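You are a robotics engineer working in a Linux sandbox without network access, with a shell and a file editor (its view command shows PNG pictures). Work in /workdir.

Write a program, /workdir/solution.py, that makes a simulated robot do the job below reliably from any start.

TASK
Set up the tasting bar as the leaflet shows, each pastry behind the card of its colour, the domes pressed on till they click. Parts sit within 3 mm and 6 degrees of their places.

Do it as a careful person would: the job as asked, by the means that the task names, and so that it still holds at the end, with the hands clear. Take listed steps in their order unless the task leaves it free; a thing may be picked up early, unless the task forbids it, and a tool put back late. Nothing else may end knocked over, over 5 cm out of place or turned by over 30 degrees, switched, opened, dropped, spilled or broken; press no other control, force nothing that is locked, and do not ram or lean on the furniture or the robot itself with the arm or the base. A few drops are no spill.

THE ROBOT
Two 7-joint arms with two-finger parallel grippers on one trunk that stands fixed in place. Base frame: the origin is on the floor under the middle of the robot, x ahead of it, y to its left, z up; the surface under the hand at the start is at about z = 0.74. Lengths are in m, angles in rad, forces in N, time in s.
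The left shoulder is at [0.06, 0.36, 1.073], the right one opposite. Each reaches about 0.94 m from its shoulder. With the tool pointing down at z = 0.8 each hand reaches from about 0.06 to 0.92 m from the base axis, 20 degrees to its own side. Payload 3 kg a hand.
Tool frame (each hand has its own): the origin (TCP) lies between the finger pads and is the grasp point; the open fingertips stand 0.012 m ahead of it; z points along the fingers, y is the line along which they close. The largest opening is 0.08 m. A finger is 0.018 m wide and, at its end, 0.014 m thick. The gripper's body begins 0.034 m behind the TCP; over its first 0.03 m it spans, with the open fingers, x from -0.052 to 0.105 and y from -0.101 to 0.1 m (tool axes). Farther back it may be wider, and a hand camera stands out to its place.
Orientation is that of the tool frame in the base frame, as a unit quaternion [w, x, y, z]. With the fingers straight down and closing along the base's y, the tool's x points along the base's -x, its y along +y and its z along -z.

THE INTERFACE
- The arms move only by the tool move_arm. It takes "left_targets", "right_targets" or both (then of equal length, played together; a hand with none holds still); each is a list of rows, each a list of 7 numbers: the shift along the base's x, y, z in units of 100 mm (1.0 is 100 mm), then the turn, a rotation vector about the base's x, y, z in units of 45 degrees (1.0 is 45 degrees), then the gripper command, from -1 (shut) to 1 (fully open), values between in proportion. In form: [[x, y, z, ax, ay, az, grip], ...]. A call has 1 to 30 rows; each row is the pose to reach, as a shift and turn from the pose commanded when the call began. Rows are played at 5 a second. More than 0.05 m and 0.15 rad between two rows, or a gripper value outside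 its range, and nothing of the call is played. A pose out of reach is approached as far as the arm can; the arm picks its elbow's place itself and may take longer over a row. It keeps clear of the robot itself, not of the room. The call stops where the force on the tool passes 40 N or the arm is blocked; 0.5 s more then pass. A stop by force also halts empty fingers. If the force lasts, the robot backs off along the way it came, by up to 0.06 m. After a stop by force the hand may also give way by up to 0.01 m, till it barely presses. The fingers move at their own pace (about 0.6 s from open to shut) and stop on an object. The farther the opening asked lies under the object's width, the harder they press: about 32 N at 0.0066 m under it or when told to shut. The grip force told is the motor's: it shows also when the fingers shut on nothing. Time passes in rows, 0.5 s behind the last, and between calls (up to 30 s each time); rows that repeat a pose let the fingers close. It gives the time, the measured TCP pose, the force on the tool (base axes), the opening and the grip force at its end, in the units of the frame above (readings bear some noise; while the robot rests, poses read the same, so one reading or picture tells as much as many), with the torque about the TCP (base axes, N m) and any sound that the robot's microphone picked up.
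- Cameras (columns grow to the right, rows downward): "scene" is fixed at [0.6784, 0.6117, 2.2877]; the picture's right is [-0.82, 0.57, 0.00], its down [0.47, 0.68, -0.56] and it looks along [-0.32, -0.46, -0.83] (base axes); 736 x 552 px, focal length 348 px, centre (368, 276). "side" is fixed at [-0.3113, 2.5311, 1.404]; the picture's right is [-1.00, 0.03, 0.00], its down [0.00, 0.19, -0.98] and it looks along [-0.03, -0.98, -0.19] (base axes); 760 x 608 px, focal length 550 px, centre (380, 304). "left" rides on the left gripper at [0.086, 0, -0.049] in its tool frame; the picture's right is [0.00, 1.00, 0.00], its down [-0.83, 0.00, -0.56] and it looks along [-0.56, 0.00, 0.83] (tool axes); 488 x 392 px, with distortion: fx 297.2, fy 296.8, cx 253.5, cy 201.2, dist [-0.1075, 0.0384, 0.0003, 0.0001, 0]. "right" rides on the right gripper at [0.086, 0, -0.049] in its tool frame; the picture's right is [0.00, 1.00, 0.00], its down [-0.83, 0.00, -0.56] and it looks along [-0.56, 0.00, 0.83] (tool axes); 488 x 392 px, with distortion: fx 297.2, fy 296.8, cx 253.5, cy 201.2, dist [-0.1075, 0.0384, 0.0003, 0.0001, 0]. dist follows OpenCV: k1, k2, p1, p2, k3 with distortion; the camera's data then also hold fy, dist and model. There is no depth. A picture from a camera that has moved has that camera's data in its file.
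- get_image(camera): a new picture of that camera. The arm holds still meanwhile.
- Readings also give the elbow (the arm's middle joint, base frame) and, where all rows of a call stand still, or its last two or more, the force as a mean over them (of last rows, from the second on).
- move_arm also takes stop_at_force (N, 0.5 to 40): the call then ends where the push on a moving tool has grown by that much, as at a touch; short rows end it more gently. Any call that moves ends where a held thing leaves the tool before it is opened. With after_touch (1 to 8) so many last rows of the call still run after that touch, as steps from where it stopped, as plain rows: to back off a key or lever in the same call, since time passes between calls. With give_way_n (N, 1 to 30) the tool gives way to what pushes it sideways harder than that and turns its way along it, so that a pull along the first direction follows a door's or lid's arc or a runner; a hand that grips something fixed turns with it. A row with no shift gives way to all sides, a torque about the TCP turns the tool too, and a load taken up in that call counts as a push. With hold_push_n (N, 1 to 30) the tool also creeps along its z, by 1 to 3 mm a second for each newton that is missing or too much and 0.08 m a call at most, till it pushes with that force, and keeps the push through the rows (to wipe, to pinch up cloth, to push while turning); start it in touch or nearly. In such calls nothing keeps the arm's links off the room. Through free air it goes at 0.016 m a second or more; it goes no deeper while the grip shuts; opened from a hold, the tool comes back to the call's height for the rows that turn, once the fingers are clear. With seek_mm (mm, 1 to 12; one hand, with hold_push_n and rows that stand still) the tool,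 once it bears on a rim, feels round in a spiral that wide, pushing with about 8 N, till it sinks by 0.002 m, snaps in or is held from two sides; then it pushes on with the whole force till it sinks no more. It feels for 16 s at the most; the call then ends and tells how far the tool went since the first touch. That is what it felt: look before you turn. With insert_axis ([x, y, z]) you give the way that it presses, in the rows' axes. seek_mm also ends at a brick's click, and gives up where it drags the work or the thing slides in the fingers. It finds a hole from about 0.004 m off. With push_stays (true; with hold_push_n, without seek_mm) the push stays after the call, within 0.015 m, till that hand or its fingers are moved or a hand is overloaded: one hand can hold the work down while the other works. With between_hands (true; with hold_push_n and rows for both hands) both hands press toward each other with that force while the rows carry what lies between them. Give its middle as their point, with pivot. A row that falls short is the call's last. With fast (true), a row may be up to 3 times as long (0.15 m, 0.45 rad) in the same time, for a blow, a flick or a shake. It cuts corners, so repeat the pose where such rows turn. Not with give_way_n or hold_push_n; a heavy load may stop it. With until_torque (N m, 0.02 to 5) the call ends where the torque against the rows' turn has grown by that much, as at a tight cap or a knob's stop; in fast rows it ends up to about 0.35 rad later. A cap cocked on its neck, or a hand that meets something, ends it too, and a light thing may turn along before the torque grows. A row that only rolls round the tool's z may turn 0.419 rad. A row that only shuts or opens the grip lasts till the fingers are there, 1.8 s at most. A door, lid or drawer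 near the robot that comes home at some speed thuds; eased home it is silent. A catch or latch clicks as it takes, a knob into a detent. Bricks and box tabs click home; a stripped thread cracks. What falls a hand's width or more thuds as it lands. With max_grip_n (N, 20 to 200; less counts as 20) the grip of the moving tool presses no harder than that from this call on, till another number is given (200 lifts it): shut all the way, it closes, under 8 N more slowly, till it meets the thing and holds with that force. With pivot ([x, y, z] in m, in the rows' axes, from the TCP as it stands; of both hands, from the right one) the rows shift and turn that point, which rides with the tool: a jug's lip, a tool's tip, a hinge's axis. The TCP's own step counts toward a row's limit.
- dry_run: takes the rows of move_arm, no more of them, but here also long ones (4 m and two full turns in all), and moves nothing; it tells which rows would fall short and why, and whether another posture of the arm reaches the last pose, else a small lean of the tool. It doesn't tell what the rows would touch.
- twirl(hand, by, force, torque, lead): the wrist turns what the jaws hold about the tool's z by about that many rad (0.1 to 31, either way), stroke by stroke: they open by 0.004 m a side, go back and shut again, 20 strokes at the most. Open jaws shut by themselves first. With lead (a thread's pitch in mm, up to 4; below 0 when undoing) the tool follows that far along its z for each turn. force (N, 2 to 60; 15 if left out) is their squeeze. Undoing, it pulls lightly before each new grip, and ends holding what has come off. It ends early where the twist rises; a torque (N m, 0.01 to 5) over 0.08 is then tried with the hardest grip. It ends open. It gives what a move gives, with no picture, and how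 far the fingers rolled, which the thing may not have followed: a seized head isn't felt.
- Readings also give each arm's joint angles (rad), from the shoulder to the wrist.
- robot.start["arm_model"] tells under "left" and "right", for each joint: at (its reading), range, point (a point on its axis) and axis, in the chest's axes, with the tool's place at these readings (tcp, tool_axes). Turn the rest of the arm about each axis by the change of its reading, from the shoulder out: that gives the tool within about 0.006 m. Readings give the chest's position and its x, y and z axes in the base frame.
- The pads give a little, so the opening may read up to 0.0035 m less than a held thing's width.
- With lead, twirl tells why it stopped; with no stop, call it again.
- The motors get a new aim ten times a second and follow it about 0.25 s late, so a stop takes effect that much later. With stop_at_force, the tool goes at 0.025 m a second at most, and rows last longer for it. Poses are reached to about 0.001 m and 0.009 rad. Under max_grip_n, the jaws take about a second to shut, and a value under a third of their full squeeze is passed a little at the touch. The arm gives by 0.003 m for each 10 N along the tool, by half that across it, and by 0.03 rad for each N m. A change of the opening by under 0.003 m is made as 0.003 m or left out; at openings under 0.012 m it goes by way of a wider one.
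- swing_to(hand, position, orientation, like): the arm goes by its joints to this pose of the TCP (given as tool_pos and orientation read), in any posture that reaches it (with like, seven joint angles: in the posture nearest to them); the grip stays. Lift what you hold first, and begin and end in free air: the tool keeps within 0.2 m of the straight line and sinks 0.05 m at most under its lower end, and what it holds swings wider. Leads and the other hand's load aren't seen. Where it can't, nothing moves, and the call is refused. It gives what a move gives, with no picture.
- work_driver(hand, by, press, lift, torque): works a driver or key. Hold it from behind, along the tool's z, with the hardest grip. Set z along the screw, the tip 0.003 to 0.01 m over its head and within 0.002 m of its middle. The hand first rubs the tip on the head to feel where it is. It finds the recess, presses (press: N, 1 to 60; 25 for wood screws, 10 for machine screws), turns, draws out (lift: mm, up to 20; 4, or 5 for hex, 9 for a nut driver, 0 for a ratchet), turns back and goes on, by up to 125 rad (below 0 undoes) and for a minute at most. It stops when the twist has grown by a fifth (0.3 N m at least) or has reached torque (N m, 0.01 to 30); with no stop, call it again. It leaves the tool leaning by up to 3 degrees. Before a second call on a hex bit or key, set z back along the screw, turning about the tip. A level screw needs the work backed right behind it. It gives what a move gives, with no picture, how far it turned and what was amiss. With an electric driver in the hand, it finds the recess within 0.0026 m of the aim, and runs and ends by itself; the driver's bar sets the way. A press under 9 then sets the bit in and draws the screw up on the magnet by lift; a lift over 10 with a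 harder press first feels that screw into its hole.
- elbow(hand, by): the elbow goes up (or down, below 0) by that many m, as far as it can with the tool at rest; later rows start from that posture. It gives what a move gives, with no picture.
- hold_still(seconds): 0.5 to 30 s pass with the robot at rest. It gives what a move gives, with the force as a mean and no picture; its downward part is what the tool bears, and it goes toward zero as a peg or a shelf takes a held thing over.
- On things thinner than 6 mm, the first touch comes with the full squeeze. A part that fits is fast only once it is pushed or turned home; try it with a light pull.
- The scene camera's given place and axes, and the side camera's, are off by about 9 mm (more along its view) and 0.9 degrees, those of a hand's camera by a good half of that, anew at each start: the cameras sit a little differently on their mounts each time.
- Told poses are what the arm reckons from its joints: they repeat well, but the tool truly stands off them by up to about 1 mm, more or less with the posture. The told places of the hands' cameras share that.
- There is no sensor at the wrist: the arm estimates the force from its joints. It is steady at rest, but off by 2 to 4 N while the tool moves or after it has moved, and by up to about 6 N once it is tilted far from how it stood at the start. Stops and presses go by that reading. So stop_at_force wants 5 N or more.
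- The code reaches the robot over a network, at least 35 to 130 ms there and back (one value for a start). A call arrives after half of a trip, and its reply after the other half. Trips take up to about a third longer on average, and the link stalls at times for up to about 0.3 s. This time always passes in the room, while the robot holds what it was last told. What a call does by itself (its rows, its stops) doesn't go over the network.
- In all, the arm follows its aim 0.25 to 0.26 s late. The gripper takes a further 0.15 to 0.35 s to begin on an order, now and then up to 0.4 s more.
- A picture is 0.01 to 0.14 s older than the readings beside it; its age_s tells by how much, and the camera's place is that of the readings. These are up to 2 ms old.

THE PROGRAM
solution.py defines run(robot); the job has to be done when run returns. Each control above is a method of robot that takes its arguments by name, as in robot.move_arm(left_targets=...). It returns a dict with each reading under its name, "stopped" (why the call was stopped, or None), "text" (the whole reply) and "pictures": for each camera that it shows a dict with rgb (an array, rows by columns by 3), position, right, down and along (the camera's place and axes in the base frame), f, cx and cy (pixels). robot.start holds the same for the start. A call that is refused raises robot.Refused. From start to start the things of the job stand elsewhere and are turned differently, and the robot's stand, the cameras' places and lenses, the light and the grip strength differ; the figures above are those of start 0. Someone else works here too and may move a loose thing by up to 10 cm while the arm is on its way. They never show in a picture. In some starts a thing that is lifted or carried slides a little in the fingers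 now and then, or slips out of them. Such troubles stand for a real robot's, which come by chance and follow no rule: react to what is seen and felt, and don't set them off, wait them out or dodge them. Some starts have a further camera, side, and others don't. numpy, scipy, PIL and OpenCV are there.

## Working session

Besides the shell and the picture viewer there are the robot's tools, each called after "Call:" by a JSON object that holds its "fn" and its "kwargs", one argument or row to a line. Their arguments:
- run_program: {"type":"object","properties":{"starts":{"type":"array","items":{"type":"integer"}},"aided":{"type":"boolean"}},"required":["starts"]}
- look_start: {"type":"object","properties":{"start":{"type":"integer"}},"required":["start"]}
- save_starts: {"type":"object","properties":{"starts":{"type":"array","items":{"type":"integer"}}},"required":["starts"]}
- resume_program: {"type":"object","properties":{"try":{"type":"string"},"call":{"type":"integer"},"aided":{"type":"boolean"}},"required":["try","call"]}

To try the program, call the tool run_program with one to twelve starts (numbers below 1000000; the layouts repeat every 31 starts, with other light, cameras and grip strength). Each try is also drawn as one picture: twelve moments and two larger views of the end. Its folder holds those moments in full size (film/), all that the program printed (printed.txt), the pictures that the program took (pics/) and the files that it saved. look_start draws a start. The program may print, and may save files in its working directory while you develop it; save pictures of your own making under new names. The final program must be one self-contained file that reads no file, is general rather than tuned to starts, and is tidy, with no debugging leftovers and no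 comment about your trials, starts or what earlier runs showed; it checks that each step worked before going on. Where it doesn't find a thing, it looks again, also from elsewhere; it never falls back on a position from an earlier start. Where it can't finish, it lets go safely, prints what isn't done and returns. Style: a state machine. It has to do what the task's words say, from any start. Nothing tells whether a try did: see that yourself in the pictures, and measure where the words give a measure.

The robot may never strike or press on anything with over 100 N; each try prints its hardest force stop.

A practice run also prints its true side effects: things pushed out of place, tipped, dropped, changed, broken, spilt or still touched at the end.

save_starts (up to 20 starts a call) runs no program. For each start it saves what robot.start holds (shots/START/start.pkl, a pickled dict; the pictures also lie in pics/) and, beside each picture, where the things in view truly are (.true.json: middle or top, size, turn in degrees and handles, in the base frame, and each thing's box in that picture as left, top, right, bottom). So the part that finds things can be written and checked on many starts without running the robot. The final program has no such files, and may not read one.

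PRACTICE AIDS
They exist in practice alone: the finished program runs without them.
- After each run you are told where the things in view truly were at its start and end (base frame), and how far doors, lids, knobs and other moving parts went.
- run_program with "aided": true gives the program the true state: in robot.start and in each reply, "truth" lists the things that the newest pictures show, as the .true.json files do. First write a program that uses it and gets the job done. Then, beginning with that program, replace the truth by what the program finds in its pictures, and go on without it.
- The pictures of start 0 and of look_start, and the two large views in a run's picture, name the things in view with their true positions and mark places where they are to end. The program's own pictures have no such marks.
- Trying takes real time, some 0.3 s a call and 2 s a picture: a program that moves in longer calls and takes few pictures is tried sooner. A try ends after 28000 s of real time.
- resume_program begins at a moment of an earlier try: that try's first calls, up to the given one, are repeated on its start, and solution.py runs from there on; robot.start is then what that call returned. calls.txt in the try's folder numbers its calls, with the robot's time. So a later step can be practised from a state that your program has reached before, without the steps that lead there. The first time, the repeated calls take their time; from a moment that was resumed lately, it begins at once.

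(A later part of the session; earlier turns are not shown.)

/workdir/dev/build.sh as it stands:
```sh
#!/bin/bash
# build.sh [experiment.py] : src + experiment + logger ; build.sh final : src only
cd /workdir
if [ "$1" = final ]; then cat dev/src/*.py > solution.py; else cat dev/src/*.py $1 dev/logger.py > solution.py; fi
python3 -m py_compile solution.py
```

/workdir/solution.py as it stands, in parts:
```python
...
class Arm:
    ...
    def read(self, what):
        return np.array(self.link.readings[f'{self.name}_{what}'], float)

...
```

```bash
cd /workdir; cat dev/src/50_job.py
```

```text
# ---------------------------------------------------------------- the job

# Survey poses of the left hand (x, y, z, yaw, pitch in degrees); the right hand takes their mirror images.
# The second round looks from elsewhere.
SURVEYS = (((0.42, 0.48, 1.12, 0, 15), (0.68, 0.42, 1.12, 0, 5), (0.66, 0.07, 1.12, 10, 5),
            (0.45, 0.08, 1.12, 0, 15), (0.63, 0.08, 1.03, -110, 10), (0.60, 0.0, 1.0, 45, 10)),
           ((0.40, 0.52, 1.04, 60, 10), (0.62, 0.56, 1.04, 70, 10), (0.70, 0.32, 1.04, -170, -10),
            (0.68, 0.12, 1.06, -60, 10), (0.42, 0.22, 1.02, -50, 10)))
MOST_TRIES, MOST_MISSES, MOST_NUDGES, MOST_SURVEYS = 9, 18, 5, 30
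TOUCH, MOST_PRESS = 5.0, 33.0
SOFT_SINK = 0.004
CENTRED = 0.0012        # a pastry farther off the middle of its cup is nudged there


class State(Enum):
    SURVEY = auto()
    CHOOSE = auto()
    APPROACH = auto()
    GRASP = auto()
    CARRY = auto()
    AIM = auto()
    INSERT = auto()
    PRESS = auto()
    SETTLE = auto()
    RELEASE = auto()
    CHECK = auto()
    CENTRE = auto()
    DRAG = auto()
    PUT_BACK = auto()
    FINISH = auto()
    DONE = auto()


class Job:
    """The state machine: each state is the method of its name and returns the next state."""

    def __init__(self, robot):
        self.link = Link(robot)
        self.arms = [Arm(self.link, 'left'), Arm(self.link, 'right')]
        self.scene = Scene()
        self.surveys = 0
        self.rounds, self.views = 0, []     # survey rounds and their views since anything was last touched
        self.lost_at = None                 # where to look more closely in the next survey
        self.tries, self.nudges, self.failed_plans, self.given_up = Counter(), Counter(), [], set()
        self.doubted = set()                # seats at which the board seemed moved
        self.plan = self.arm = self.part = None
        self.seat = self.fallbacks = None   # where the part is taken, and where it can be put back
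        self.held = None                    # its frame in the tool, while it is held
        self.held_share = None              # how well its outline fitted there at best
        self.board = None                   # the board as this hand's camera has it
        self.known_poses = {}               # tool poses that are known to have the part at a seat
        self.overview = None                # the part as seen from over it
        self.goal = self.misses = self.spiral = None

    def run(self):
        state = State.SURVEY
        while state is not State.DONE:
            try:
                state = getattr(self, state.name.lower())()
            except Exception as error:
                print('Cannot go on:', repr(error))
                state = State.DONE if state is State.FINISH else State.FINISH
        for seat in self.scene.seats:
            if not self.scene.is_filled(seat):
                print('Not done:', seat)

    # ---- helpers

    @property
    def grip(self):
        return self.plan.hold.grip

    def travel(self, arm, goal, over=0.0):
        """Takes the hand, with what it holds, by a clear way to this height over the goal. Returns whether it got there."""
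        load = (self.part, self.held) if self.held and arm is self.arm else ()
        route = find_route(arm, arm.pose, raised(goal, over), self.scene.solids(), hand_body(arm.opening, *load))
        return bool(route) and arm.can_follow(route + [goal] * bool(over)) and arm.move(*route)

    def park(self, arms):
        for arm in arms:
            is_parked = np.linalg.norm(arm.pose[:3] - arm.park[:3]) < 0.02 or self.travel(arm, arm.park)
            if not is_parked:
                arm.rise(max(0.03, 0.98 - arm.pose[2]))
                is_parked = self.travel(arm, arm.park)
            if arm.twist > 0.15 if is_parked else arm.pose[2] > 0.95:
                arm.swing_home()

    def look_round(self, arm):
        """Views from the survey's poses and from round the place where a part was lost."""
        self.park(self.arms)
        arm.set_opening(FULL_OPENING)
        poses = [pose_at((x, y * arm.side, z), yaw * arm.side * DEG, pitch * DEG)
                 for x, y, z, yaw, pitch in SURVEYS[self.rounds % len(SURVEYS)]]
        if self.lost_at is not None and arm is self.arm:
            x, y = self.lost_at[:2] - arm.shoulder[:2]
            poses += [pose_at((*self.lost_at[:2], TABLE_Z + 0.2), math.atan2(y, x) + yaw * DEG, 10 * DEG) for yaw in (-60, 0, 60)]
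        lowest = self.part.headroom if self.part and not self.part.frame else 0.0
        return [arm.look() for pose in poses if self.travel(arm, raised(pose, max(0.0, lowest - pose[2])))]

    def find_board(self):
        """Finds the board and calibrates both cameras on it."""
        own_views = [[view for view in self.views if view.camera is arm.camera] for arm in self.arms]
        if not all(own_views):
            return
        for views in own_views:
            views[0].camera.correction[:3] = find_pads(views)
            for view in views:
                view.update()
        coarse = spot_board(self.views)
        fits = [calibrate(views, coarse) for views in own_views] if coarse else []
        if fits and min(fit.share for fit in fits) > SURE_SHARE / self.rounds:
            a, b = (fit.frame for fit in fits)
            self.scene.board = upright((*(a.origin + b.origin)[:2] / 2, TABLE_Z), a.yaw + wrap(b.yaw - a.yaw) / 2)

    def adopt(self, plan):
        """Makes this the present plan, if there is one."""
        if plan:
            self.plan, self.arm, self.part, self.seat = plan, plan.arm, plan.part, plan.seat
        return bool(plan)

    def go_over_part(self):
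        """Takes the other hand away and this one, open, over the part. Returns whether it got there."""
        arm = self.arm
        self.rounds, self.views = 0, []
        self.park(other for other in self.arms if other is not arm or arm.twist > 0.45)
        if arm.asked_opening != self.grip.opening:
            arm.set_opening(self.grip.opening)
        return self.travel(arm, self.plan.pick, LOOK_HEIGHT)

    def fail(self, what):
        """Counts a failed try on the present part."""
        print(f'{self.part}: {what}')
        self.tries[self.part] += 1
        self.failed_plans.append(self.plan)

    def lose(self, what):
        """Backs off and has the part looked for."""
        self.fail(what)
        if self.part.frame:
            self.scene.mistaken.append((self.part, self.part.middle(self.part.frame)))
        self.held = self.part.frame = self.part.seat = None
        self.lost_at = self.arm.pose[:3]
        self.arm.rise(max(0.05, self.part.headroom - self.arm.pose[2]))
        return State.SURVEY

    def aim_hand(self, frame):
        """Notes that the part stands at this frame and sets the goal so that the planned hold fits it."""
        hold, pick = self.plan.hold.frame, self.plan.pick
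        aligned = self.part.like(frame, tool_frame(pick) @ hold)
        self.part.frame = like(aligned, frame)
        self.goal = tool_pose(aligned @ hold.inverse(), pick[3])

    def close_on_part(self):
        arm, part = self.arm, self.part
        if part.is_soft:
            arm.set_opening(self.grip.width + 0.004, max_grip_n=part.grip_force)
            arm.cradle([self.grip.width - 0.0009] * 2 + [self.grip.width] * 2, SOFT_SINK)
        else:
            arm.set_opening(0.0, max_grip_n=part.grip_force)
        pose = arm.pose
        self.held = tool_frame(pose_at(pose, self.goal[3], pose[4], self.goal[5])).inverse() @ part.frame
        self.held.origin[1], self.held_share, self.misses = self.plan.hold.frame.origin[1], SURE_SHARE, 0

    def feels_part(self):
        return not self.arm.is_shut and self.arm.squeeze > 0.8

    def watch_part(self):
        """Looks at the held part and notes if it has slid, unless a touch has just told its height.

        Returns the view, or None if the part is gone.
        """
        arm, part = self.arm, self.part
        view = arm.look()
        fit = measure_held(view, part, self.held, self.held_share, not self.misses)
        is_seen = (part.is_soft and part.solids(fit.frame)[0].distance(view.tool.origin) < 0.009
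                   and max([fit.share] + colour_shares([view], part, fit.frame)) > 0.4)
        if not (is_seen or self.feels_part()):
            return None
        self.held, self.held_share = view.tool.inverse() @ fit.frame, max(self.held_share, fit.share)
        return view

    def watch_board(self, view, load):
        """Notes where this view has the board at the seat. Returns False if the board seems to have been moved."""
        scene, seat = self.scene, self.seat
        fit = scene.measure_board(view, self.board, seat, load)
        if fit.share < 0.35 or apart(fit.frame(seat.frame.origin), scene.board(seat.frame.origin)) > 1.5 * SEAT_TOLERANCE:
            return seat in self.doubted or fit.count < 10 and self.board is not scene.board
        if fit.count > 25:
            self.board = fit.frame
        return True

    def pastry_below(self):
        return next(part for part in self.scene.parts if part.seat in self.seat.needs)

    def sees_pastry_shifted(self, view):
        """Whether the pastry that the held dome is to cover has left the middle of its cup."""
        pastry = self.pastry_below()
        fit, offset = self.scene.find_in_seat(view, self.board, pastry, pastry.seat)
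        is_shifted = fit.share > 0.6 and np.linalg.norm(offset) > 1.5 * CENTRED and self.nudges[pastry] < MOST_NUDGES
        if is_shifted:
            pastry.offset = offset
        return is_shifted

    def has_clicked(self):
        return any('snap' in sound or 'click' in sound for sound in self.link.sounds)

    def set_down_here(self):
        """Lowers the held part until it touches something."""
        self.arm.lower(raised(self.arm.pose, TABLE_Z - self.part.lowest(self.arm.tool @ self.held)), TOUCH)
        self.seat = Spot(self.arm.tool @ self.held)

    # ---- states

    def survey(self):
        """Looks over the whole table with both hands and finds the board, the leaflet and the parts."""
        scene = self.scene
        for arm in self.arms:
            self.views += self.look_round(arm)
        self.surveys, self.rounds, self.lost_at = self.surveys + 1, self.rounds + 1, None
        if scene.board:
            scene.find_board_again(self.views)
        else:
            self.find_board()
        if scene.board:
            scene.leaflet = find_leaflet(self.views) or scene.leaflet
            scene.review(self.views)
            scene.find_missing(self.views, self.surveys > 1, LEAST_MERIT / self.rounds)
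        if self.rounds < len(SURVEYS) and not all(part.frame for part in scene.parts):
            return State.SURVEY
        return State.CHOOSE if scene.board else State.FINISH

    def choose(self):
        """Picks the next part of the first unfinished step, with a hand and a grip for it."""
        scene = self.scene
        for part in scene.parts:
            if (isinstance(part, Pastry) and part.seat and not scene.is_covered(part.seat)
                    and np.linalg.norm(part.offset) > CENTRED and self.nudges[part] < MOST_NUDGES):
                self.nudges[part] += 1
                if self.adopt(centring_plan(scene, self.arms, part)):
                    return State.CENTRE
        may_survey = not self.rounds and self.surveys < MOST_SURVEYS
        waiting = [seat for seat in scene.open_seats() if seat not in self.given_up]
        if not waiting:
            return State.SURVEY if may_survey else State.FINISH
        step = [seat for seat in waiting if seat.kind is waiting[0].kind]
        loose = [part for part in scene.parts if part.frame and not part.seat and self.tries[part] < MOST_TRIES]
        jobs = [(part, seat) for seat in step for part in loose if seat.takes(part)]
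        plan = next_plan(scene, self.arms, jobs, self.failed_plans)
        if jobs and not plan:
            plan = clearing_plan(scene, self.arms, jobs, [part for part in loose if part.stands_free], self.failed_plans)
        if self.adopt(plan):
            self.tries[self.part] += isinstance(self.seat, Spot)
            return State.APPROACH
        if self.adopt(dragging_plan(scene, self.arms, [part for part, _ in jobs])):
            return State.DRAG
        if may_survey:
            return State.SURVEY
        self.given_up.update(step)
        return State.CHOOSE

    def approach(self):
        """Goes over the part and looks where it is now."""
        arm, part, scene = self.arm, self.part, self.scene
        if not self.go_over_part():
            self.fail('the hand did not get over it')
            return State.CHOOSE
        self.overview = arm.look()
        frame = scene.find_again(part, self.overview)
        if frame is None:
            return self.lose('not where it was')
        if apart(frame.origin, part.frame.origin) > 0.005:
            self.tries[part] += 1
            part.frame = frame
            return State.CHOOSE
        self.aim_hand(frame)
        return State.GRASP

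    def grasp(self):
        """Goes down round the part, looks at it once more, closes the fingers and lifts it."""
        arm, part, scene = self.arm, self.part, self.scene
        over = SOFT_SINK * part.is_soft
        arm.move(raised(self.goal, LOOK_HEIGHT - 0.005))
        if arm.lower(raised(self.goal, over), TOUCH) > 0.002:
            return self.lose('the hand met something on its way down')
        view = arm.look()
        self.fallbacks = scene.fallback_spots(part)
        if not scene.is_hidden(part, view):
            fit = scene.measure(part, [view], part.frame, may_turn=False, rise=0.0005)
            if fit.share < 0.27 or apart(fit.frame.origin, part.frame.origin) > 0.005 + part.play:
                return self.lose('not between the fingers')
            self.aim_hand(scene.measure(part, [self.overview, view], fit.frame, (6, 3, 2), may_turn=False, rise=0.001).frame)
        arm.move(raised(self.goal, over))
        if self.grip.tips == SKIM:
            arm.lower(raised(self.goal, -2 * SKIM), TOUCH, 0.001)
        self.close_on_part()
        if abs(arm.opening - self.grip.width) > (0.007 if part.is_soft else 0.004):
            arm.set_opening(self.grip.opening)
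            return self.lose('missed by the fingers')
        self.known_poses = {spot: [self.goal] for spot in self.fallbacks if apart(spot.frame.origin, part.frame.origin) < 0.006}
        self.known_poses[self.seat] = [self.plan.place]
        part.frame = None
        arm.rise(0.03, speed=0.05)
        return State.CARRY if self.watch_part() else self.lose('slipped out')

    def carry(self):
        """Takes the part over its place."""
        arm, part, scene = self.arm, self.part, self.scene
        options = place_stances(arm, part, self.held, self.grip, self.seat.release_frame(scene.board), scene.solids())
        options.sort(key=lambda stance: stance.cost + part.flip_cost * stance.flipped + travel_cost(arm.pose, stance.pose))
        self.board, self.misses, self.spiral = scene.board, 0, 0
        for pose in [stance.pose for stance in options[:6]] + self.known_poses.get(self.seat, []):
            if self.travel(arm, pose, LOOK_HEIGHT):
                return State.AIM
            if not self.watch_part():
                return self.lose('slipped out')
        self.fail('no way to its place')
        return State.PUT_BACK

    def aim(self):
        """Measures the part in the fingers and the board, and brings the part close over its place."""
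        arm, part, seat = self.arm, self.part, self.seat
        for is_close in (False, True)[self.misses > 0:]:
            view = self.watch_part()
            if not view:
                return self.lose('slipped out')
            now = arm.tool @ self.held
            if isinstance(seat, Seat) and not self.watch_board(view, part.solids(now)):
                self.doubted.add(seat)
                self.fail('the board is not where it was')
                return State.PUT_BACK
            if isinstance(seat, Seat) and isinstance(part, Dome) and self.sees_pastry_shifted(view):
                self.fail('the pastry has shifted')
                return State.PUT_BACK
            board = self.board
            if isinstance(seat, Seat) and isinstance(part, (Pastry, Dome)):
                board = self.scene.centre_on_cup(view.without(part.solids(now) * part.is_soft), board, seat)
            self.goal = tool_pose(part.like(seat.release_frame(board), now) @ self.held.inverse(), arm.yaw)
            if not is_close:
                arm.move(raised(self.goal, arm.pose[2] - self.goal[2] - 0.003))
                arm.lower(raised(self.goal, seat.depth + 0.012), TOUCH + 1)
        return State.INSERT

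    def insert(self):
        """Lowers the part into its place; after each landing on the rim, at the next point of a small spiral."""
        arm, part, seat = self.arm, self.part, self.seat
        angle, radius = 2.4 * self.spiral, 0.0006 * self.spiral ** 0.6
        goal = self.goal + [radius * math.cos(angle), radius * math.sin(angle), 0, 0, 0, 0]
        self.link.sounds.clear()
        arm.lower(raised(goal, seat.depth + 0.004), TOUCH + 1)
        beyond = 0.0 if part.is_soft else 0.02      # all but a soft part are lowered until they touch
        left = arm.lower(raised(goal, -beyond), TOUCH + 1, 0.002 if seat.depth else 0.001) - beyond
        if not part.is_soft and not self.feels_part():
            return self.lose('slipped out')
        is_dome = isinstance(part, Dome) and isinstance(seat, Seat)
        if not seat.depth or left < 0.45 * seat.depth or is_dome and self.has_clicked():
            return State.PRESS if is_dome else State.RELEASE
        self.misses, self.spiral, self.held_share = self.misses + 1, self.spiral + 1, SURE_SHARE
        if left > seat.depth + 0.002:       # it touched early, so it has slid down in the fingers
            self.spiral = 0
        if left > seat.depth - 0.002:       # it stands on the rim, which tells how high it sits in the fingers
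            self.held = arm.tool.inverse() @ Frame((seat.depth - left) * UP) @ arm.tool @ self.held
        arm.rise(seat.depth + 0.006)
        if self.misses < MOST_MISSES:
            return State.AIM
        self.fail('does not go in')
        arm.rise(0.03)
        return State.PUT_BACK

    def press(self):
        """Presses the dome down until it clicks. If the hand leans or it won't click, leaves it for a new grip."""
        arm = self.arm
        start = aim = arm.tool.origin
        for _ in range(24 if abs(self.goal[4]) < 24 * DEG else 0):
            if self.has_clicked() or arm.push > MOST_PRESS:
                break
            step = 0.7 * sideways(start - arm.tool.origin) - 0.0015 * UP       # under load the arm also yields sideways
            arm.nudge(step)
            aim = aim + step
        arm.nudge(arm.tool.origin - aim)
        if self.has_clicked():
            return State.SETTLE
        self.fail('has not clicked')
        self.seat = Spot(self.seat.release_frame(self.board))
        return State.RELEASE

    def settle(self):
        """Slides the dome, with the cup that it has caught, so that the pastry comes nearer to the middle of the well."""
        arm, pastry = self.arm, self.pastry_below()
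        middle = self.board @ pastry.seat.frame
        fit = self.scene.measure(pastry, [arm.look()], middle)
        now = np.average([arm.tool(self.held.origin), fit.frame.origin], axis=0, weights=(0.4, 0.6 * (fit.share > 0.45)))
        goal = arm.tool.origin + middle.origin - now
        for _ in range(2):
            arm.nudge(np.clip(sideways(goal - arm.tool.origin), -0.001, 0.001))
        return State.RELEASE

    def release(self):
        """Opens the fingers and takes the hand up."""
        self.arm.set_opening(release_opening(self.grip))
        self.held = None
        self.arm.rise(LOOK_HEIGHT)
        return State.CHECK

    def check(self):
        """Looks whether the part stands where it was to go."""
        part, seat, scene = self.part, self.seat, self.scene
        view = self.arm.look()
        if isinstance(seat, Spot):
            part.frame, part.is_askew = seat.frame, seat.frame.tilt > LEVEL
            part.frame = scene.find_again(part, view)
            if not part.frame:
                return self.lose('did not stay where it was set down')
            return State.CHOOSE if seat is self.plan.seat else State.SURVEY
        self.watch_board(view, part.solids(self.board @ seat.frame))
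        fit, offset = scene.find_in_seat(view, self.board, part, seat)
        if seat_evidence([view], part, fit) < 0.35 or np.linalg.norm(offset) > SEAT_TOLERANCE + part.play:
            return self.lose('is not in its place')
        scene.put(part, seat, offset)
        return State.CHOOSE

    def centre(self):
        """Nudges a pastry to the middle of its cup: the fingers close there until both just touch it."""
        arm, part, seat, scene = self.arm, self.part, self.seat, self.scene
        if not self.go_over_part():
            return State.CHOOSE
        view, self.board = arm.look(), scene.board
        if not self.watch_board(view, []):
            self.doubted.add(seat)
            return State.SURVEY
        self.aim_hand(scene.centre_on_cup(view, self.board, seat) @ seat.frame)
        arm.move(raised(self.goal, 0.02))
        if arm.lower(self.goal, TOUCH, 0.002) < 0.003:
            arm.set_opening(self.grip.width, max_grip_n=part.grip_force)
        return State.RELEASE

    def drag(self):
        """Draws a flat part out of a tight spot under the shut fingertips."""
        arm, plan = self.arm, self.plan
        self.fail('there is no room to grip it')
        if self.go_over_part():
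            arm.move(raised(plan.pick, LOOK_HEIGHT - 0.005))
            if arm.lower(raised(plan.pick, -0.004), TOUCH, 0.002) < 0.008:
                arm.move(arm.pose + plan.place - plan.pick, speed=0.03, hold_push_n=TOUCH + 2)
                self.part.frame = self.seat.frame
            arm.rise(LOOK_HEIGHT)
        return State.SURVEY

    def put_back(self):
        """Chooses where to set down a part that can't be brought to its place."""
        if self.fallbacks:
            self.seat = self.fallbacks.pop(0)
            return State.CARRY
        self.set_down_here()
        return State.RELEASE

    def finish(self):
        """Sets down what is still held and takes both hands away."""
        if self.held:
            self.set_down_here()
            self.release()
        self.park(self.arms)
        return State.DONE


def run(robot):
    Job(robot).run()
```

```bash
cd /workdir; dev/build.sh final; wc solution.py; python3 -m pyflakes solution.py 2>&1 | head; python3 - <<'E'
import ast,re,collections
s=open('solution.py').read()
t=ast.parse(s)
names=collections.Counter(re.findall(r'[A-Za-z_]\w*',s))
for n in ast.walk(t):
    if isinstance(n,(ast.FunctionDef,ast.ClassDef)) and names[n.name]<2: print('unused',n.name)
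    if isinstance(n,ast.Name) and isinstance(n.ctx,ast.Store) and names[n.id]<2: print('unused var',n.id,n.lineno)
    if isinstance(n,ast.Attribute) and isinstance(n.ctx,ast.Store) and names[n.attr]<2: print('unused attr',n.attr,n.lineno)
    if isinstance(n,ast.FunctionDef):
        used={x.id for x in ast.walk(n) if isinstance(x,ast.Name) and isinstance(x.ctx,ast.Load)}
        for a in n.args.args:
            if a.arg not in used and a.arg not in('self','cls','_'): print('unused arg',n.name,a.arg,n.lineno)
        for x in ast.walk(n):
            if isinstance(x,ast.Name) and isinstance(x.ctx,ast.Store) and x.id not in used and x.id!='_': print('unused local',n.name,x.id,x.lineno)
E
grep -n -i -E "truth|open\(|pickle|imwrite|debug|trial|start [0-9]|earlier|TODO|XXX" solution.py; grep -n "print(" solution.py; awk '{ if (length($0)>135) c++ } END {print c" long lines"}' solution.py; grep -n "#" solution.py | cut -c1-170
```

```text
  2364  14252 117602 solution.py
python3.13: No module named pyflakes
unused arg leaflet_outline eye 725
unused __call__
unused __matmul__
unused on_level
unused arg outline eye 930
unused arg release_frame board 1183
unused choose
unused approach
unused carry
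unused insert
unused press
unused settle
unused check
unused drag
unused put_back
unused finish
538:        def misses(trial):
539:            trial_frame = about.moved(trial) @ held
540:            return np.concatenate([match.misses(trial_frame) for match in matches])
673:    def slot_depth(trial):
676:            pixels = view.project(trial(slots + across))
695:        def misses(trial):
697:                view.correct(trial[:6])
698:            trial_board = coarse.moved(trial[6:])
699:            return np.concatenate([match.misses(trial_board) for match in matches] + [pads.misses(first.tool)] * 3)
221:            print('The arm could not be parked:', refusal)
1959:                print('Cannot go on:', repr(error))
1963:                print('Not done:', seat)
2030:        print(f'{self.part}: {what}')
8 long lines
22:# ---------------------------------------------------------------- geometry (metres, radians)
113:# ---------------------------------------------------------------- the table and the board
118:# The board's x runs from left to right as its front shows it, its y from the front to the back.
124:FLAVOURS = ('green', 'yellow', 'purple', 'brown')       # from left to right, as the leaflet shows them
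146:# ---------------------------------------------------------------- the arms
309:# ---------------------------------------------------------------- pictures
433:# ---------------------------------------------------------------- fitting outlines to pictures
434:# An outline is an array with a row per edge point: place, outward normal, tangent, and the mix of (red, green, blue)
435:# that rises outward across the edge. The tangent's length tells over how many pixels to each side the edge is averaged.
547:# ---------------------------------------------------------------- spotting things by their colour
548:# A patch is a rounded rectangle at some height that a colour test fills, with a rim round it that it leaves empty.
597:# ---------------------------------------------------------------- the board and the cameras' calibration
710:# ---------------------------------------------------------------- the leaflet on its stand
753:# ---------------------------------------------------------------- the loose parts
754:# Tints are (log red/green, log green/blue, log lightness) against the table top.
823:# A grip: the opening to come with, the width that is held, the height of the fingertips over the part's lowest
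824:# point, the tool's yaw to the part, the grasp point's shift from the middle along the tool's x, a cost, and the
825:# pitches of the tool that may be used, in degrees.
829:# A rest is a way to stand or lie on a level: the turn away from upright, and the grips that take the part from there.
832:SKIM = 0.0012           # fingertips just over the level
841:# A mark tells a part's top from its bottom: points that pass a colour test, and the way they face, if only one.
849:    stands_at = 0.0         # its underside over the table where it is laid out
850:    seated_at = 0.0         # its underside over the table in its place on the board
851:    sunk = 0.0              # how deep it sits in that place
852:    drop = 0.0              # how far over that place it has to be let go
853:    yaw_step = 0.0          # of the search; 0 for round parts
854:    rests = ()              # upright first; each of the others is a step farther from it
855:    hub = 0.5               # the share of its height at which the middle of its colour lies
856:    spins = ()              # turns about the vertical that have to be tried, as its colour doesn't show them
858:    probes = ()             # shifts along its x at which other edges may be taken for its ends
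859:    leans = ()              # turns about its x at which it may be propped up and look as if it lay flat
860:    play = 0.0              # how far off its place it may seem when it is in
862:    is_soft = False         # a soft part is held between fingers that only just touch it
863:    stands_free = True      # it stays upright when it is set down on a level
864:    flip_cost = 0.0         # of setting it down with its back to the front
868:        self.frame = None   # None while it isn't known where it is
869:        self.seat = None    # its place on the board, once it is there
870:        self.offset = None  # from the middle of that place, as last seen
871:        self.is_askew = False   # it has to be stood up on the table before it can be gripped well
971:    CENTRING = Rest(UPRIGHT, [Grip(0.052, 0.0382, 0.0165)])     # over the rim of its cup
998:    # Tipped over, it lies on its knob and shoulder. It is taken by its skirt and set on its rim, from where it drops upright.
1135:    marks = [Mark(is_darker, corners((0.0115, 0.0125), [-0.009], np.linspace(0.016, 0.03, 8)), (0, -1, 0))]    # between its two words
1165:        self.depth = kind.sunk - kind.drop      # how far the part is brought in before it is let go
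1197:# ---------------------------------------------------------------- where everything is
1201:HOLDER_TOP = 0.0235     # of the rack and the stand
1205:LEVEL = 5 * DEG         # a part that leans more than this is not standing
1217:        self.area = None        # the polygon round the parts as they were laid out, which is surely on the table
1218:        self.mistaken = []      # (part, its middle) where the hand did not find it
1220:    # ---- the board
1272:    # ---- what is in the way
1345:    # ---- finding parts
1593:# ---------------------------------------------------------------- reach and clearance
1716:# ---------------------------------------------------------------- choosing a hand and a grip
1721:Hold = namedtuple('Hold', 'cost grip frame')        # frame: the part in the tool's axes
1899:# ---------------------------------------------------------------- the job
1901:# Survey poses of the left hand (x, y, z, yaw, pitch in degrees); the right hand takes their mirror images.
1902:# The second round looks from elsewhere.
1910:CENTRED = 0.0012        # a pastry farther off the middle of its cup is nudged there
1940:        self.rounds, self.views = 0, []     # survey rounds and their views since anything was last touched
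1941:        self.lost_at = None                 # where to look more closely in the next survey
1943:        self.doubted = set()                # seats at which the board seemed moved
1945:        self.seat = self.fallbacks = None   # where the part is taken, and where it can be put back
1946:        self.held = None                    # its frame in the tool, while it is held
1947:        self.held_share = None              # how well its outline fitted there at best
1948:        self.board = None                   # the board as this hand's camera has it
1949:        self.known_poses = {}               # tool poses that are known to have the part at a seat
1950:        self.overview = None                # the part as seen from over it
1965:    # ---- helpers
2110:    # ---- states
2248:        beyond = 0.0 if part.is_soft else 0.02      # all but a soft part are lowered until they touch
2256:        if left > seat.depth + 0.002:       # it touched early, so it has slid down in the fingers
2258:        if left > seat.depth - 0.002:       # it stands on the rim, which tells how high it sits in the fingers
2274:            step = 0.7 * sideways(start - arm.tool.origin) - 0.0015 * UP       # under load the arm also yields sideways
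```

```bash
cd /workdir; cat dev/src/10_view.py dev/src/15_edges.py dev/src/20_board.py dev/src/22_leaflet.py
```

```text
# ---------------------------------------------------------------- pictures

class Camera:
    """What is known about a hand camera: its told seat in the tool, the correction to it, its colour cast."""

    def __init__(self, picture, tool):
        self.seat = tool.inverse() @ told_frame(picture)
        self.correction = np.zeros(6)
        self.table_tint = None


def told_frame(picture):
    u, _, vt = np.linalg.svd(np.array([picture['right'], picture['down'], picture['along']], float).T)
    return Frame(picture['position'], u @ vt)


class View:
    """One picture of a hand camera, with its colours scaled so that the table top is (1, 1, 1)."""

    def __init__(self, picture, camera, opening):
        self.camera, self.opening = camera, opening
        self.told = told_frame(picture)
        self.tool = self.told @ camera.seat.inverse()
        self.focal = np.array([picture['f'], picture.get('fy', picture['f'])])
        self.centre = np.array([picture['cx'], picture['cy']])
        self.dist = np.array(picture.get('dist', np.zeros(5)), float)
        self.clear = np.ones(picture['rgb'].shape[:2], np.uint8)
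        self.update()
        rgb = cv2.GaussianBlur(picture['rgb'].astype(np.float32), (0, 0), 0.6) + 4.0
        self.colour = rgb / self.table_colour(rgb)
        log = np.log(cv2.GaussianBlur(self.colour, (0, 0), 0.7))
        self.light, self.red, self.yellow = log.mean(axis=2), log[..., 0] - log[..., 1], log[..., 1] - log[..., 2]

    def correct(self, correction):
        self.frame = self.told.moved(correction)
        self.place = self.frame.origin

    def update(self):
        """Applies the camera's correction and leaves out the fingers."""
        self.correct(self.camera.correction)
        self.clear[:] = 1
        for side in (1, -1):
            for piece in finger_pieces(side, self.opening):
                self.hide(self.tool(piece))

    def table_colour(self, rgb):
        x, y = np.meshgrid(np.arange(*WORK_X, 0.005), np.arange(*WORK_Y, 0.005))
        pixels = self.project(np.stack([x, y, 0 * x + TABLE_Z], -1))
        seen = np.log(sample(rgb, np.vstack([pixels[self.sees(pixels)], self.centre])))
        tints = -np.diff(seen, axis=1)
        tint = np.median(tints, axis=0) if self.camera.table_tint is None else self.camera.table_tint
        level = np.median(seen[:, 1])
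        for radius in ((0.15, 0.08, 0.05) if self.camera.table_tint is None else (0.04,)):
            near = np.linalg.norm(tints - tint, axis=1) < radius
            if near.sum() > 0.1 * len(near):
                tint, level = np.median(tints[near], axis=0), np.median(seen[near, 1])
        if self.camera.table_tint is None:
            self.camera.table_tint = tint
        return np.exp(level + np.array([tint[0], 0, -tint[1]])).astype(np.float32)

    def hide(self, points, margin=3):
        """Leaves out what lies behind the convex body with these corner points."""
        hull = cv2.convexHull(np.clip(self.project(points), -2000, 2000).round().astype(np.int32))
        cv2.fillConvexPoly(self.clear, hull, 0)
        cv2.polylines(self.clear, [hull], True, 0, 2 * margin + 1)

    def without(self, solids):
        """A copy that also leaves out these solids."""
        view = copy.copy(self)
        view.clear = self.clear.copy()
        for solid in solids:
            points = solid.hull[self.frame.local(solid.hull)[:, 2] > 0.005]
            if len(points) > 2:
                view.hide(points, 1)
        return view

    def project(self, points):
        """Pixels of points; those behind the camera or far off its axis land outside the picture."""
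        q = self.frame.local(points)
        depth = np.maximum(q[..., 2], 1e-4)
        x, y = np.clip(q[..., 0] / depth, -9, 9), np.clip(q[..., 1] / depth, -9, 9)
        r2 = np.minimum(x * x + y * y, 2.5)
        k1, k2, p1, p2, k3 = self.dist
        gain = 1 + r2 * (k1 + r2 * (k2 + r2 * k3))
        xy = np.stack([x * gain + 2 * p1 * x * y + p2 * (r2 + 2 * x * x),
                       y * gain + p1 * (r2 + 2 * y * y) + 2 * p2 * x * y], -1)
        return xy * self.focal + self.centre

    def rays(self, pixels):
        k = np.array([[self.focal[0], 0, self.centre[0]], [0, self.focal[1], self.centre[1]], [0, 0, 1]])
        n = cv2.undistortPointsIter(np.asarray(pixels, float).reshape(-1, 1, 2), k, self.dist, None, None,
                                    (cv2.TERM_CRITERIA_COUNT, 15, 0)).reshape(-1, 2)
        return unit(np.c_[n, np.ones(len(n))] @ self.frame.axes.T)

    def on_level(self, pixels, z):
        d = self.rays(pixels)
        return self.place + d * ((z - self.place[2]) / np.minimum(d[:, 2], -1e-3))[:, None]

    def inside(self, pixels, margin=2.0):
        rows, columns = self.clear.shape
        return np.all((pixels > margin) & (pixels < np.array([columns, rows]) - 1 - margin), axis=-1)

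    def sees(self, pixels, margin=2.0):
        """Which pixels lie in the picture and clear of the fingers and of what they hold."""
        return self.inside(pixels, margin) & (sample(self.clear, pixels) > 0)


def sample(image, pixels):
    """The image's values at any array of pixels."""
    flat = np.asarray(pixels, np.float32).reshape(-1, 2)
    padded = np.pad(flat, ((0, 256 - len(flat) % 256), (0, 0))).reshape(-1, 256, 2)
    out = cv2.remap(image, padded, None, cv2.INTER_LINEAR, borderMode=cv2.BORDER_REPLICATE)
    return out.reshape((-1,) + image.shape[2:])[:len(flat)].reshape(pixels.shape[:-1] + image.shape[2:])


def finger_pieces(side, opening):
    """A finger as two convex pieces, in the tool frame."""
    inner = opening / 2
    tip = corners((-0.009, 0.0095), (inner, inner + 0.0145), (-0.007, 0.0095))
    shank = np.vstack([corners((-0.009, 0.0105), (inner + 0.007, inner + 0.016), (-0.007,)),
                       corners((-0.011, 0.011), (inner + 0.010, inner + 0.028), (-0.030,))])
    return [piece * [1, side, 1] for piece in (tip, shank)]


# ---------------------------------------------------------------- fitting outlines to pictures
# An outline is an array with a row per edge point: place, outward normal, tangent, and the mix of (red, green, blue)
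# that rises outward across the edge. The tangent's length tells over how many pixels to each side the edge is averaged.

LIGHTER = np.array([1, 1, 1]) / 3


def edge_line(a, b, normal, count, mix, spread=1.0):
    a, b = np.array(a, float), np.array(b, float)
    places = a + (b - a) * np.linspace(0, 1, count)[:, None]
    return np.hstack([places, np.tile(np.r_[normal, spread * unit(b - a), mix], (count, 1))])


def edge_ring(centre, radius, count, mix):
    angle = np.arange(count) * 2 * math.pi / count
    out = np.c_[np.cos(angle), np.sin(angle), 0 * angle]
    return np.hstack([np.array(centre) + radius * out, out, np.cross(UP, out), np.tile(mix, (count, 1))])


def revolved(profile, count=32):
    """The corner points of a round body, from (radius, height) pairs."""
    return np.vstack([edge_ring((0, 0, z), radius, count, LIGHTER)[:, :3] for radius, z in profile])


def silhouette(points, eye, count, mix):
    """The outline of the convex body with these corner points, as seen from the eye."""
    look = unit(points.mean(axis=0) - eye)
    right = unit(np.cross(look, (0.3, 0.1, 1.0)))
    flat = (points - eye) @ np.c_[right, np.cross(look, right)] / ((points - eye) @ look)[:, None]
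    order = cv2.convexHull((flat * 1000).astype(np.float32), returnPoints=False).ravel()
    order = np.r_[order, order[0]]
    run = np.r_[0, np.cumsum(np.linalg.norm(np.diff(flat[order], axis=0), axis=1))]
    at = np.interp((np.arange(count) + 0.5) / count * run[-1], run, np.arange(len(run)))
    a, b = points[order[at.astype(int)]], points[order[at.astype(int) + 1]]
    places = a + (b - a) * (at % 1)[:, None]
    normals = unit(np.cross(b - a, places - eye))
    normals *= np.sign(np.sum(normals * (places - points.mean(axis=0)), axis=1))[:, None]
    return np.hstack([places, normals, unit(np.cross(places - eye, normals)), np.tile(mix, (count, 1))])


def facing(outline, eye):
    """How far each edge's normal points toward the eye, from -1 to 1."""
    return np.sum(unit(eye - outline[:, :3]) * outline[:, 3:6], axis=1)


class Match:
    """The edges of a picture that lie within `reach` pixels of an outline."""

    def __init__(self, view, outline, frame, reach, colour=None):
        pixels = view.project(frame(outline[:, :3]))
        along = unit(view.project(frame(outline[:, :3] + outline[:, 6:9] * 1e-4)) - pixels)
        across = np.c_[-along[:, 1], along[:, 0]]
        outward = view.project(frame(outline[:, :3] + outline[:, 3:6] * 1e-4)) - pixels
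        across *= np.where(np.sum(outward * across, axis=1) < 0, -1, 1)[:, None]
        offsets = np.arange(-reach - 1, reach + 1.01, 0.5)
        scan = pixels[:, None] + offsets[:, None] * across[:, None]
        image = view.colour if colour is None else colour
        spread = along * np.linalg.norm(outline[:, 6:9], axis=1, keepdims=True)
        profile = sum(sample(image, scan + k * spread[:, None]) for k in (-1, 0, 1)) / 3
        level = np.sum(profile * outline[:, None, 9:], axis=2) / (0.15 + profile.mean(axis=(1, 2)))[:, None]
        slope = level[:, 2:] - level[:, :-2]
        peak, row = 1 + np.argmax(slope[:, 1:-1], axis=1), np.arange(len(outline))
        before, top, after = slope[row, peak - 1], slope[row, peak], slope[row, peak + 1]
        fine = np.clip(0.5 * (before - after) / np.minimum(before - 2 * top + after, -1e-9), -1, 1)
        found = pixels + (offsets[peak + 1] + 0.5 * fine)[:, None] * across
        visible = view.sees if colour is None else view.inside
        seen = visible(pixels) & visible(found)
        good = seen & (top > 0.03) & (top >= before) & (top >= after)
        self.view, self.seen = view, int(seen.sum())
        self.points, self.found, self.across = outline[good, :3], found[good], across[good]

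    def misses(self, frame):
        return np.sum((self.view.project(frame(self.points)) - self.found) * self.across, axis=1)


def solve(misses, start, slack, reach):
    """Robust least squares over the unknowns that have some slack; the slack also ties them to zero."""
    free, scale = np.flatnonzero(slack), max(0.6, reach / 4)

    def after(step):
        unknowns = start.copy()
        unknowns[free] += step * slack[free]
        return unknowns

    def residuals(step):
        e = misses(after(step))
        return np.r_[np.sign(e) * scale * np.sqrt(np.log1p((e / scale) ** 2)), after(step)[free] / slack[free]]

    return after(least_squares(residuals, np.zeros(len(free)), ftol=1e-4, x_scale=1.0, max_nfev=25).x)


Fit = namedtuple('Fit', 'frame share count seen')


def fit_body(views, shape, frame, slack, reaches=(8, 4, 2), about=None):
    """Fits a body's outline to the views; the slack is given in the axes `about` (by default its own).

    Returns its frame, and the share and count of the edge points that fit, out of those that are seen.
    """
    about = about or frame
    held, change, slack = about.inverse() @ frame, np.zeros(6), np.array(slack, float)
    for reach in reaches:
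        frame = about.moved(change) @ held
        matches = [Match(view, shape(frame.local(view.place)), frame, reach) for view in views]

        def misses(trial):
            trial_frame = about.moved(trial) @ held
            return np.concatenate([match.misses(trial_frame) for match in matches])

        change = solve(misses, change, slack, reach)
    count, seen = int(np.sum(np.abs(misses(change)) < 1.2)), sum(match.seen for match in matches)
    return Fit(about.moved(change) @ held, count / max(1, seen), count, seen)


# ---------------------------------------------------------------- spotting things by their colour
# A patch is a rounded rectangle at some height that a colour test fills, with a rim round it that it leaves empty.

Patch = namedtuple('Patch', 'test height half radius rim')


def level_map(views, test, grid, z):
    """On the level z: 1 where the views pass the test, -1 where they fail it, 0 where none sees the place."""
    points = np.dstack([*grid, np.full(grid[0].shape, z)])
    total, weights = np.zeros(grid[0].shape), np.zeros(grid[0].shape)
    for view in views:
        distance2 = np.sum((points - view.place) ** 2, axis=2)
        near = distance2 < 0.7 ** 2
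        pixels = view.project(points[near])
        weight = view.sees(pixels) / distance2[near] ** 2
        total[near] += weight * (2 * sample(test(view).astype(np.float32), pixels) - 1)
        weights[near] += weight
    return (total / np.maximum(weights, 1e-9)).astype(np.float32)


def spot(views, patches, level, window, step, yaw_step, least, most):
    """Scores and coarse frames of up to `most` bodies that stand on the level, best first; window is (centre, half width)."""
    spans = [WORK_X, WORK_Y] if window is None else [(c - window[1], c + window[1]) for c in window[0][:2]]
    grid = np.meshgrid(*[np.arange(*span, step) for span in spans], indexing='ij')
    maps = [level_map(views, patch.test, grid, level + patch.height) for patch in patches]
    yaws = np.arange(0, math.pi, yaw_step) if yaw_step else [0.0]
    best, best_yaw = np.full(grid[0].shape, -1.0), np.zeros(grid[0].shape)
    for yaw in yaws:
        scores = []
        for patch, evidence in zip(patches, maps):
            n = int((math.hypot(*patch.half) + patch.radius + patch.rim) / step) + 1
            gx, gy = np.meshgrid(*[np.arange(-n, n + 1) * step] * 2, indexing='ij')
            c, s = math.cos(yaw), math.sin(yaw)
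            beyond = np.hypot(np.maximum(np.abs(c * gx + s * gy) - patch.half[0], 0),
                              np.maximum(np.abs(c * gy - s * gx) - patch.half[1], 0)) - patch.radius
            core, rim = beyond <= 0, (beyond > 0) & (beyond < patch.rim)
            kernel = (core / core.sum() - rim / rim.sum()) / 2
            scores.append(cv2.filter2D(evidence, -1, kernel, borderType=cv2.BORDER_CONSTANT))
        score = (np.min(scores, axis=0) * 3 + np.mean(scores, axis=0)) / 4
        best_yaw[score > best] = yaw
        best = np.maximum(best, score)
    found = []
    spacing = max(0.03, max(patch.half[0] for patch in patches))
    while len(found) < most and best.max() > least:
        at = np.unravel_index(np.argmax(best), best.shape)
        found.append((best[at], upright((grid[0][at], grid[1][at], level), best_yaw[at])))
        best[np.hypot(grid[0] - grid[0][at], grid[1] - grid[1][at]) < spacing] = -1
    return found


# ---------------------------------------------------------------- the board and the cameras' calibration

OFF_BOARD = np.array([-1.0, 0.0, 1.0])
PAD_FRONT, PAD_THICK, PAD_TIP, PAD_ROOT = 0.009, 0.009, 0.0088, -0.0062


def board_rim(eye):
    """The top edges of the board that stand against the table."""
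    (x, y), z = BOARD_HALF, BOARD_TOP
    rim = np.vstack([edge_line((-x + 0.005, s * y, z), (x - 0.005, s * y, z), (0, s, 0), 50, OFF_BOARD) for s in (1, -1)]
                    + [edge_line((s * x, -y + 0.005, z), (s * x, y - 0.005, z), (s, 0, 0), 30, OFF_BOARD) for s in (1, -1)])
    return rim[facing(rim, eye) < -0.01]


def board_band(eye):
    """The edges of the patterned band on the board's front."""
    x, y, low, high = 0.1957, -BOARD_HALF[1], 0.0078, 0.0241
    band = np.vstack([edge_line((-x, y, z), (x, y, z), (0, 0, s), 50, -OFF_BOARD) for s, z in ((1, high), (-1, low))]
                     + [edge_line((s * x, y, low + 0.002), (s * x, y, high - 0.002), (s, 0, 0), 6, -OFF_BOARD) for s in (1, -1)])
    return band[unit(eye - band[:, :3])[:, 1] < -0.25]


def board_outline(eye):
    z = BOARD_TOP - 0.0008
    cuts = [edge_ring((POT_WELL_X, WELL_Y, z), 0.0178, 24, LIGHTER)]
    cuts += [edge_ring((x, HOLE_Y, z), 0.005, 12, LIGHTER) for x in HOLE_X]
    for x in WELL_X:
        cuts.append(edge_ring((x, WELL_Y, z), 0.027, 24, LIGHTER))
        for s in (1, -1):
            y = SLOT_Y + s * 0.002
            cuts.append(edge_line((x - 0.022, y, z), (x + 0.022, y, z), (0, s, 0), 8, LIGHTER))
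            cuts.append(edge_line((x + s * 0.0255, SLOT_Y - 0.0005, z), (x + s * 0.0255, SLOT_Y + 0.0005, z),
                                  (s, 0, 0), 3, LIGHTER))
    cuts = np.vstack(cuts)
    return np.vstack([board_rim(eye), board_band(eye), cuts[np.abs(facing(cuts, eye)) < unit(eye - cuts[:, :3])[:, 2]]])


def pad_outline(opening):
    """The edges of the two black finger pads, in the tool frame."""
    lines = []
    for s in (1, -1):
        inner, outer = s * opening / 2, s * (opening / 2 + PAD_THICK)
        lines += [
            edge_line((PAD_FRONT, outer, PAD_ROOT + 0.002), (PAD_FRONT, outer, PAD_TIP - 0.002), (0, s, 0), 12, LIGHTER),
            edge_line((PAD_FRONT, inner + s * 0.001, PAD_TIP), (PAD_FRONT, outer - s * 0.002, PAD_TIP), (0, 0, 1), 10, LIGHTER),
            edge_line((-PAD_FRONT, inner + s * 0.001, PAD_ROOT), (-PAD_FRONT, inner + s * 0.005, PAD_ROOT), (0, 0, -1), 8, LIGHTER),
            edge_line((-PAD_FRONT, inner, PAD_ROOT + 0.001), (-PAD_FRONT, inner, PAD_ROOT + 0.004), (0, -s, 0), 6, LIGHTER)]
    return np.vstack(lines)


def find_pads(views):
    """The shift of the camera that puts the pads where a coarse search finds them in the views' mean."""
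    view = views[0]
    light = cv2.GaussianBlur(np.log(np.mean([v.colour.mean(axis=2) for v in views], axis=0)), (0, 0), 1.5)
    outline = pad_outline(view.opening)
    step = np.arange(-0.018, 0.0181, 0.0015)
    shifts = corners(step, step, 1.5 * step)
    view.correct(np.zeros(6))
    sides = [view.tool(outline[:, :3] + s * 0.0018 * outline[:, 3:6]) for s in (1, -1)]
    outer, inner = [sample(light, view.project(p - (shifts @ view.told.axes.T)[:, None])) for p in sides]
    return shifts[np.argmax(np.clip(outer - inner, -0.5, 0.8).mean(axis=1))]


def is_board(view):
    return (view.red > 0.16) & (view.yellow > 0.03) & (view.red + view.yellow > 0.3)


def spot_board(views):
    """A coarse frame of the board, its front told from its back by the dark slots; None if it isn't seen."""
    found = spot(views, [Patch(is_board, BOARD_TOP, BOARD_HALF, 0, 0.02)], TABLE_Z, None, 0.004, 2 * DEG, 0.3, 1)
    if not found:
        return None
    board = fit_body(views, board_rim, found[0][1], (0.02, 0.02, 0, 0, 0, 0.1), (10, 5)).frame
    slots = corners(np.add.outer(WELL_X, np.linspace(-0.02, 0.02, 9)).ravel(), [SLOT_Y], [BOARD_TOP])
    across = np.linspace(-0.008, 0.008, 17)[:, None, None] * np.array([0, 1, 0])

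    def slot_depth(trial):
        depth = 0.0
        for view in views:
            pixels = view.project(trial(slots + across))
            light = sample(view.light, pixels)
            depth += np.sum((np.median(light, axis=0) - light.min(axis=0))[view.sees(pixels).all(axis=0)])
        return depth

    return max((upright(board.origin, board.yaw + half_turn) for half_turn in (0, math.pi)), key=slot_depth)


def calibrate(views, coarse):
    """Corrects one camera's seat from its finger pads and the board. Returns the fit of the board."""
    camera, first = views[0].camera, views[0]
    mean = np.mean([view.colour for view in views], axis=0)
    unknowns = np.r_[camera.correction, np.zeros(6)]
    slack = np.array([0.02, 0.02, 0.02, 0.03, 0.03, 0.03, 0.05, 0.05, 0.02, 0, 0, 0.1])
    for reach in (10, 5, 3, 2):
        board, shape = coarse.moved(unknowns[6:]), board_rim if reach > 3 else board_outline
        pads = Match(first, pad_outline(first.opening), first.tool, max(3, reach * 0.6), mean)
        matches = [Match(view, shape(board.local(view.place)), board, reach) for view in views]

        def misses(trial):
            for view in views:
                view.correct(trial[:6])
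            trial_board = coarse.moved(trial[6:])
            return np.concatenate([match.misses(trial_board) for match in matches] + [pads.misses(first.tool)] * 3)

        unknowns = solve(misses, unknowns, slack, reach)
        count = int(np.sum(np.abs(misses(unknowns)) < 1.0))
        camera.correction = unknowns[:6]
        for view in views:
            view.update()
    seen = sum(match.seen for match in matches) + 3 * pads.seen
    return Fit(coarse.moved(unknowns[6:]), count / max(1, seen), count, seen)


# ---------------------------------------------------------------- the leaflet on its stand

LEAFLET_HALF, LEAFLET_LENGTH, LEAFLET_LEAN = 0.21, 0.303, 30 * DEG
OFF_WHITE = np.array([0.3, -0.3, -1.0])


def is_paper(view):
    return (view.red < -0.035) & (view.red > -0.17) & (view.yellow < -0.02) & (view.yellow > -0.2) & (view.light > -0.25)


def on_leaflet(across, up):
    """Points of the sheet in its own frame: x to the right as it is read, y to the back."""
    return corners(across, up, [0]) @ turn((math.pi / 2 - LEAFLET_LEAN, 0, 0)).T + 0.004 * UP


def leaflet_outline(eye):
    a, b, c, d = on_leaflet((-LEAFLET_HALF, LEAFLET_HALF), (0, 0.2))
    return np.vstack([edge_line(a, c, unit(a - b), 60, OFF_WHITE), edge_line(a, b, (-1, 0, 0), 30, OFF_WHITE),
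                      edge_line(c, d, (1, 0, 0), 30, OFF_WHITE)])


def find_leaflet(views):
    """The frame of the middle of the leaflet's lower edge, or None if no leaflet faces the robot."""
    across, up = np.linspace(-0.2, 0.2, 9), np.linspace(0.006, 0.12, 4)
    inner = on_leaflet(across, up)
    outer = np.vstack([on_leaflet(across, [-0.012]), on_leaflet((-0.222, 0.222), up)])
    xs, ys = np.arange(0.7, 1.2, 0.008), np.arange(-0.8, 0.8, 0.008)
    grid = np.meshgrid(xs, ys, indexing='ij')
    maps = {z: level_map(views, is_paper, grid, TABLE_Z + z) for z in np.unique(np.r_[inner[:, 2], outer[:, 2]])}

    def evidence(points, yaw):
        return np.mean([np.roll(maps[z], (-round(x / 0.008), -round(y / 0.008)), (0, 1))
                        for (x, y), z in zip((points @ turn(yaw * UP).T)[:, :2], points[:, 2])], axis=0)

    yaws = np.arange(-114, -65, 3) * DEG
    scores = np.array([evidence(inner, yaw) - evidence(outer, yaw) for yaw in yaws])
    k, i, j = np.unravel_index(np.argmax(scores), scores.shape)
    if scores[k, i, j] < 0.5:
        return None
    coarse = upright((xs[i], ys[j], TABLE_Z), yaws[k])
    return fit_body(views, leaflet_outline, coarse, (0.02, 0.02, 0, 0, 0, 0.1), (12, 6, 3)).frame
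```

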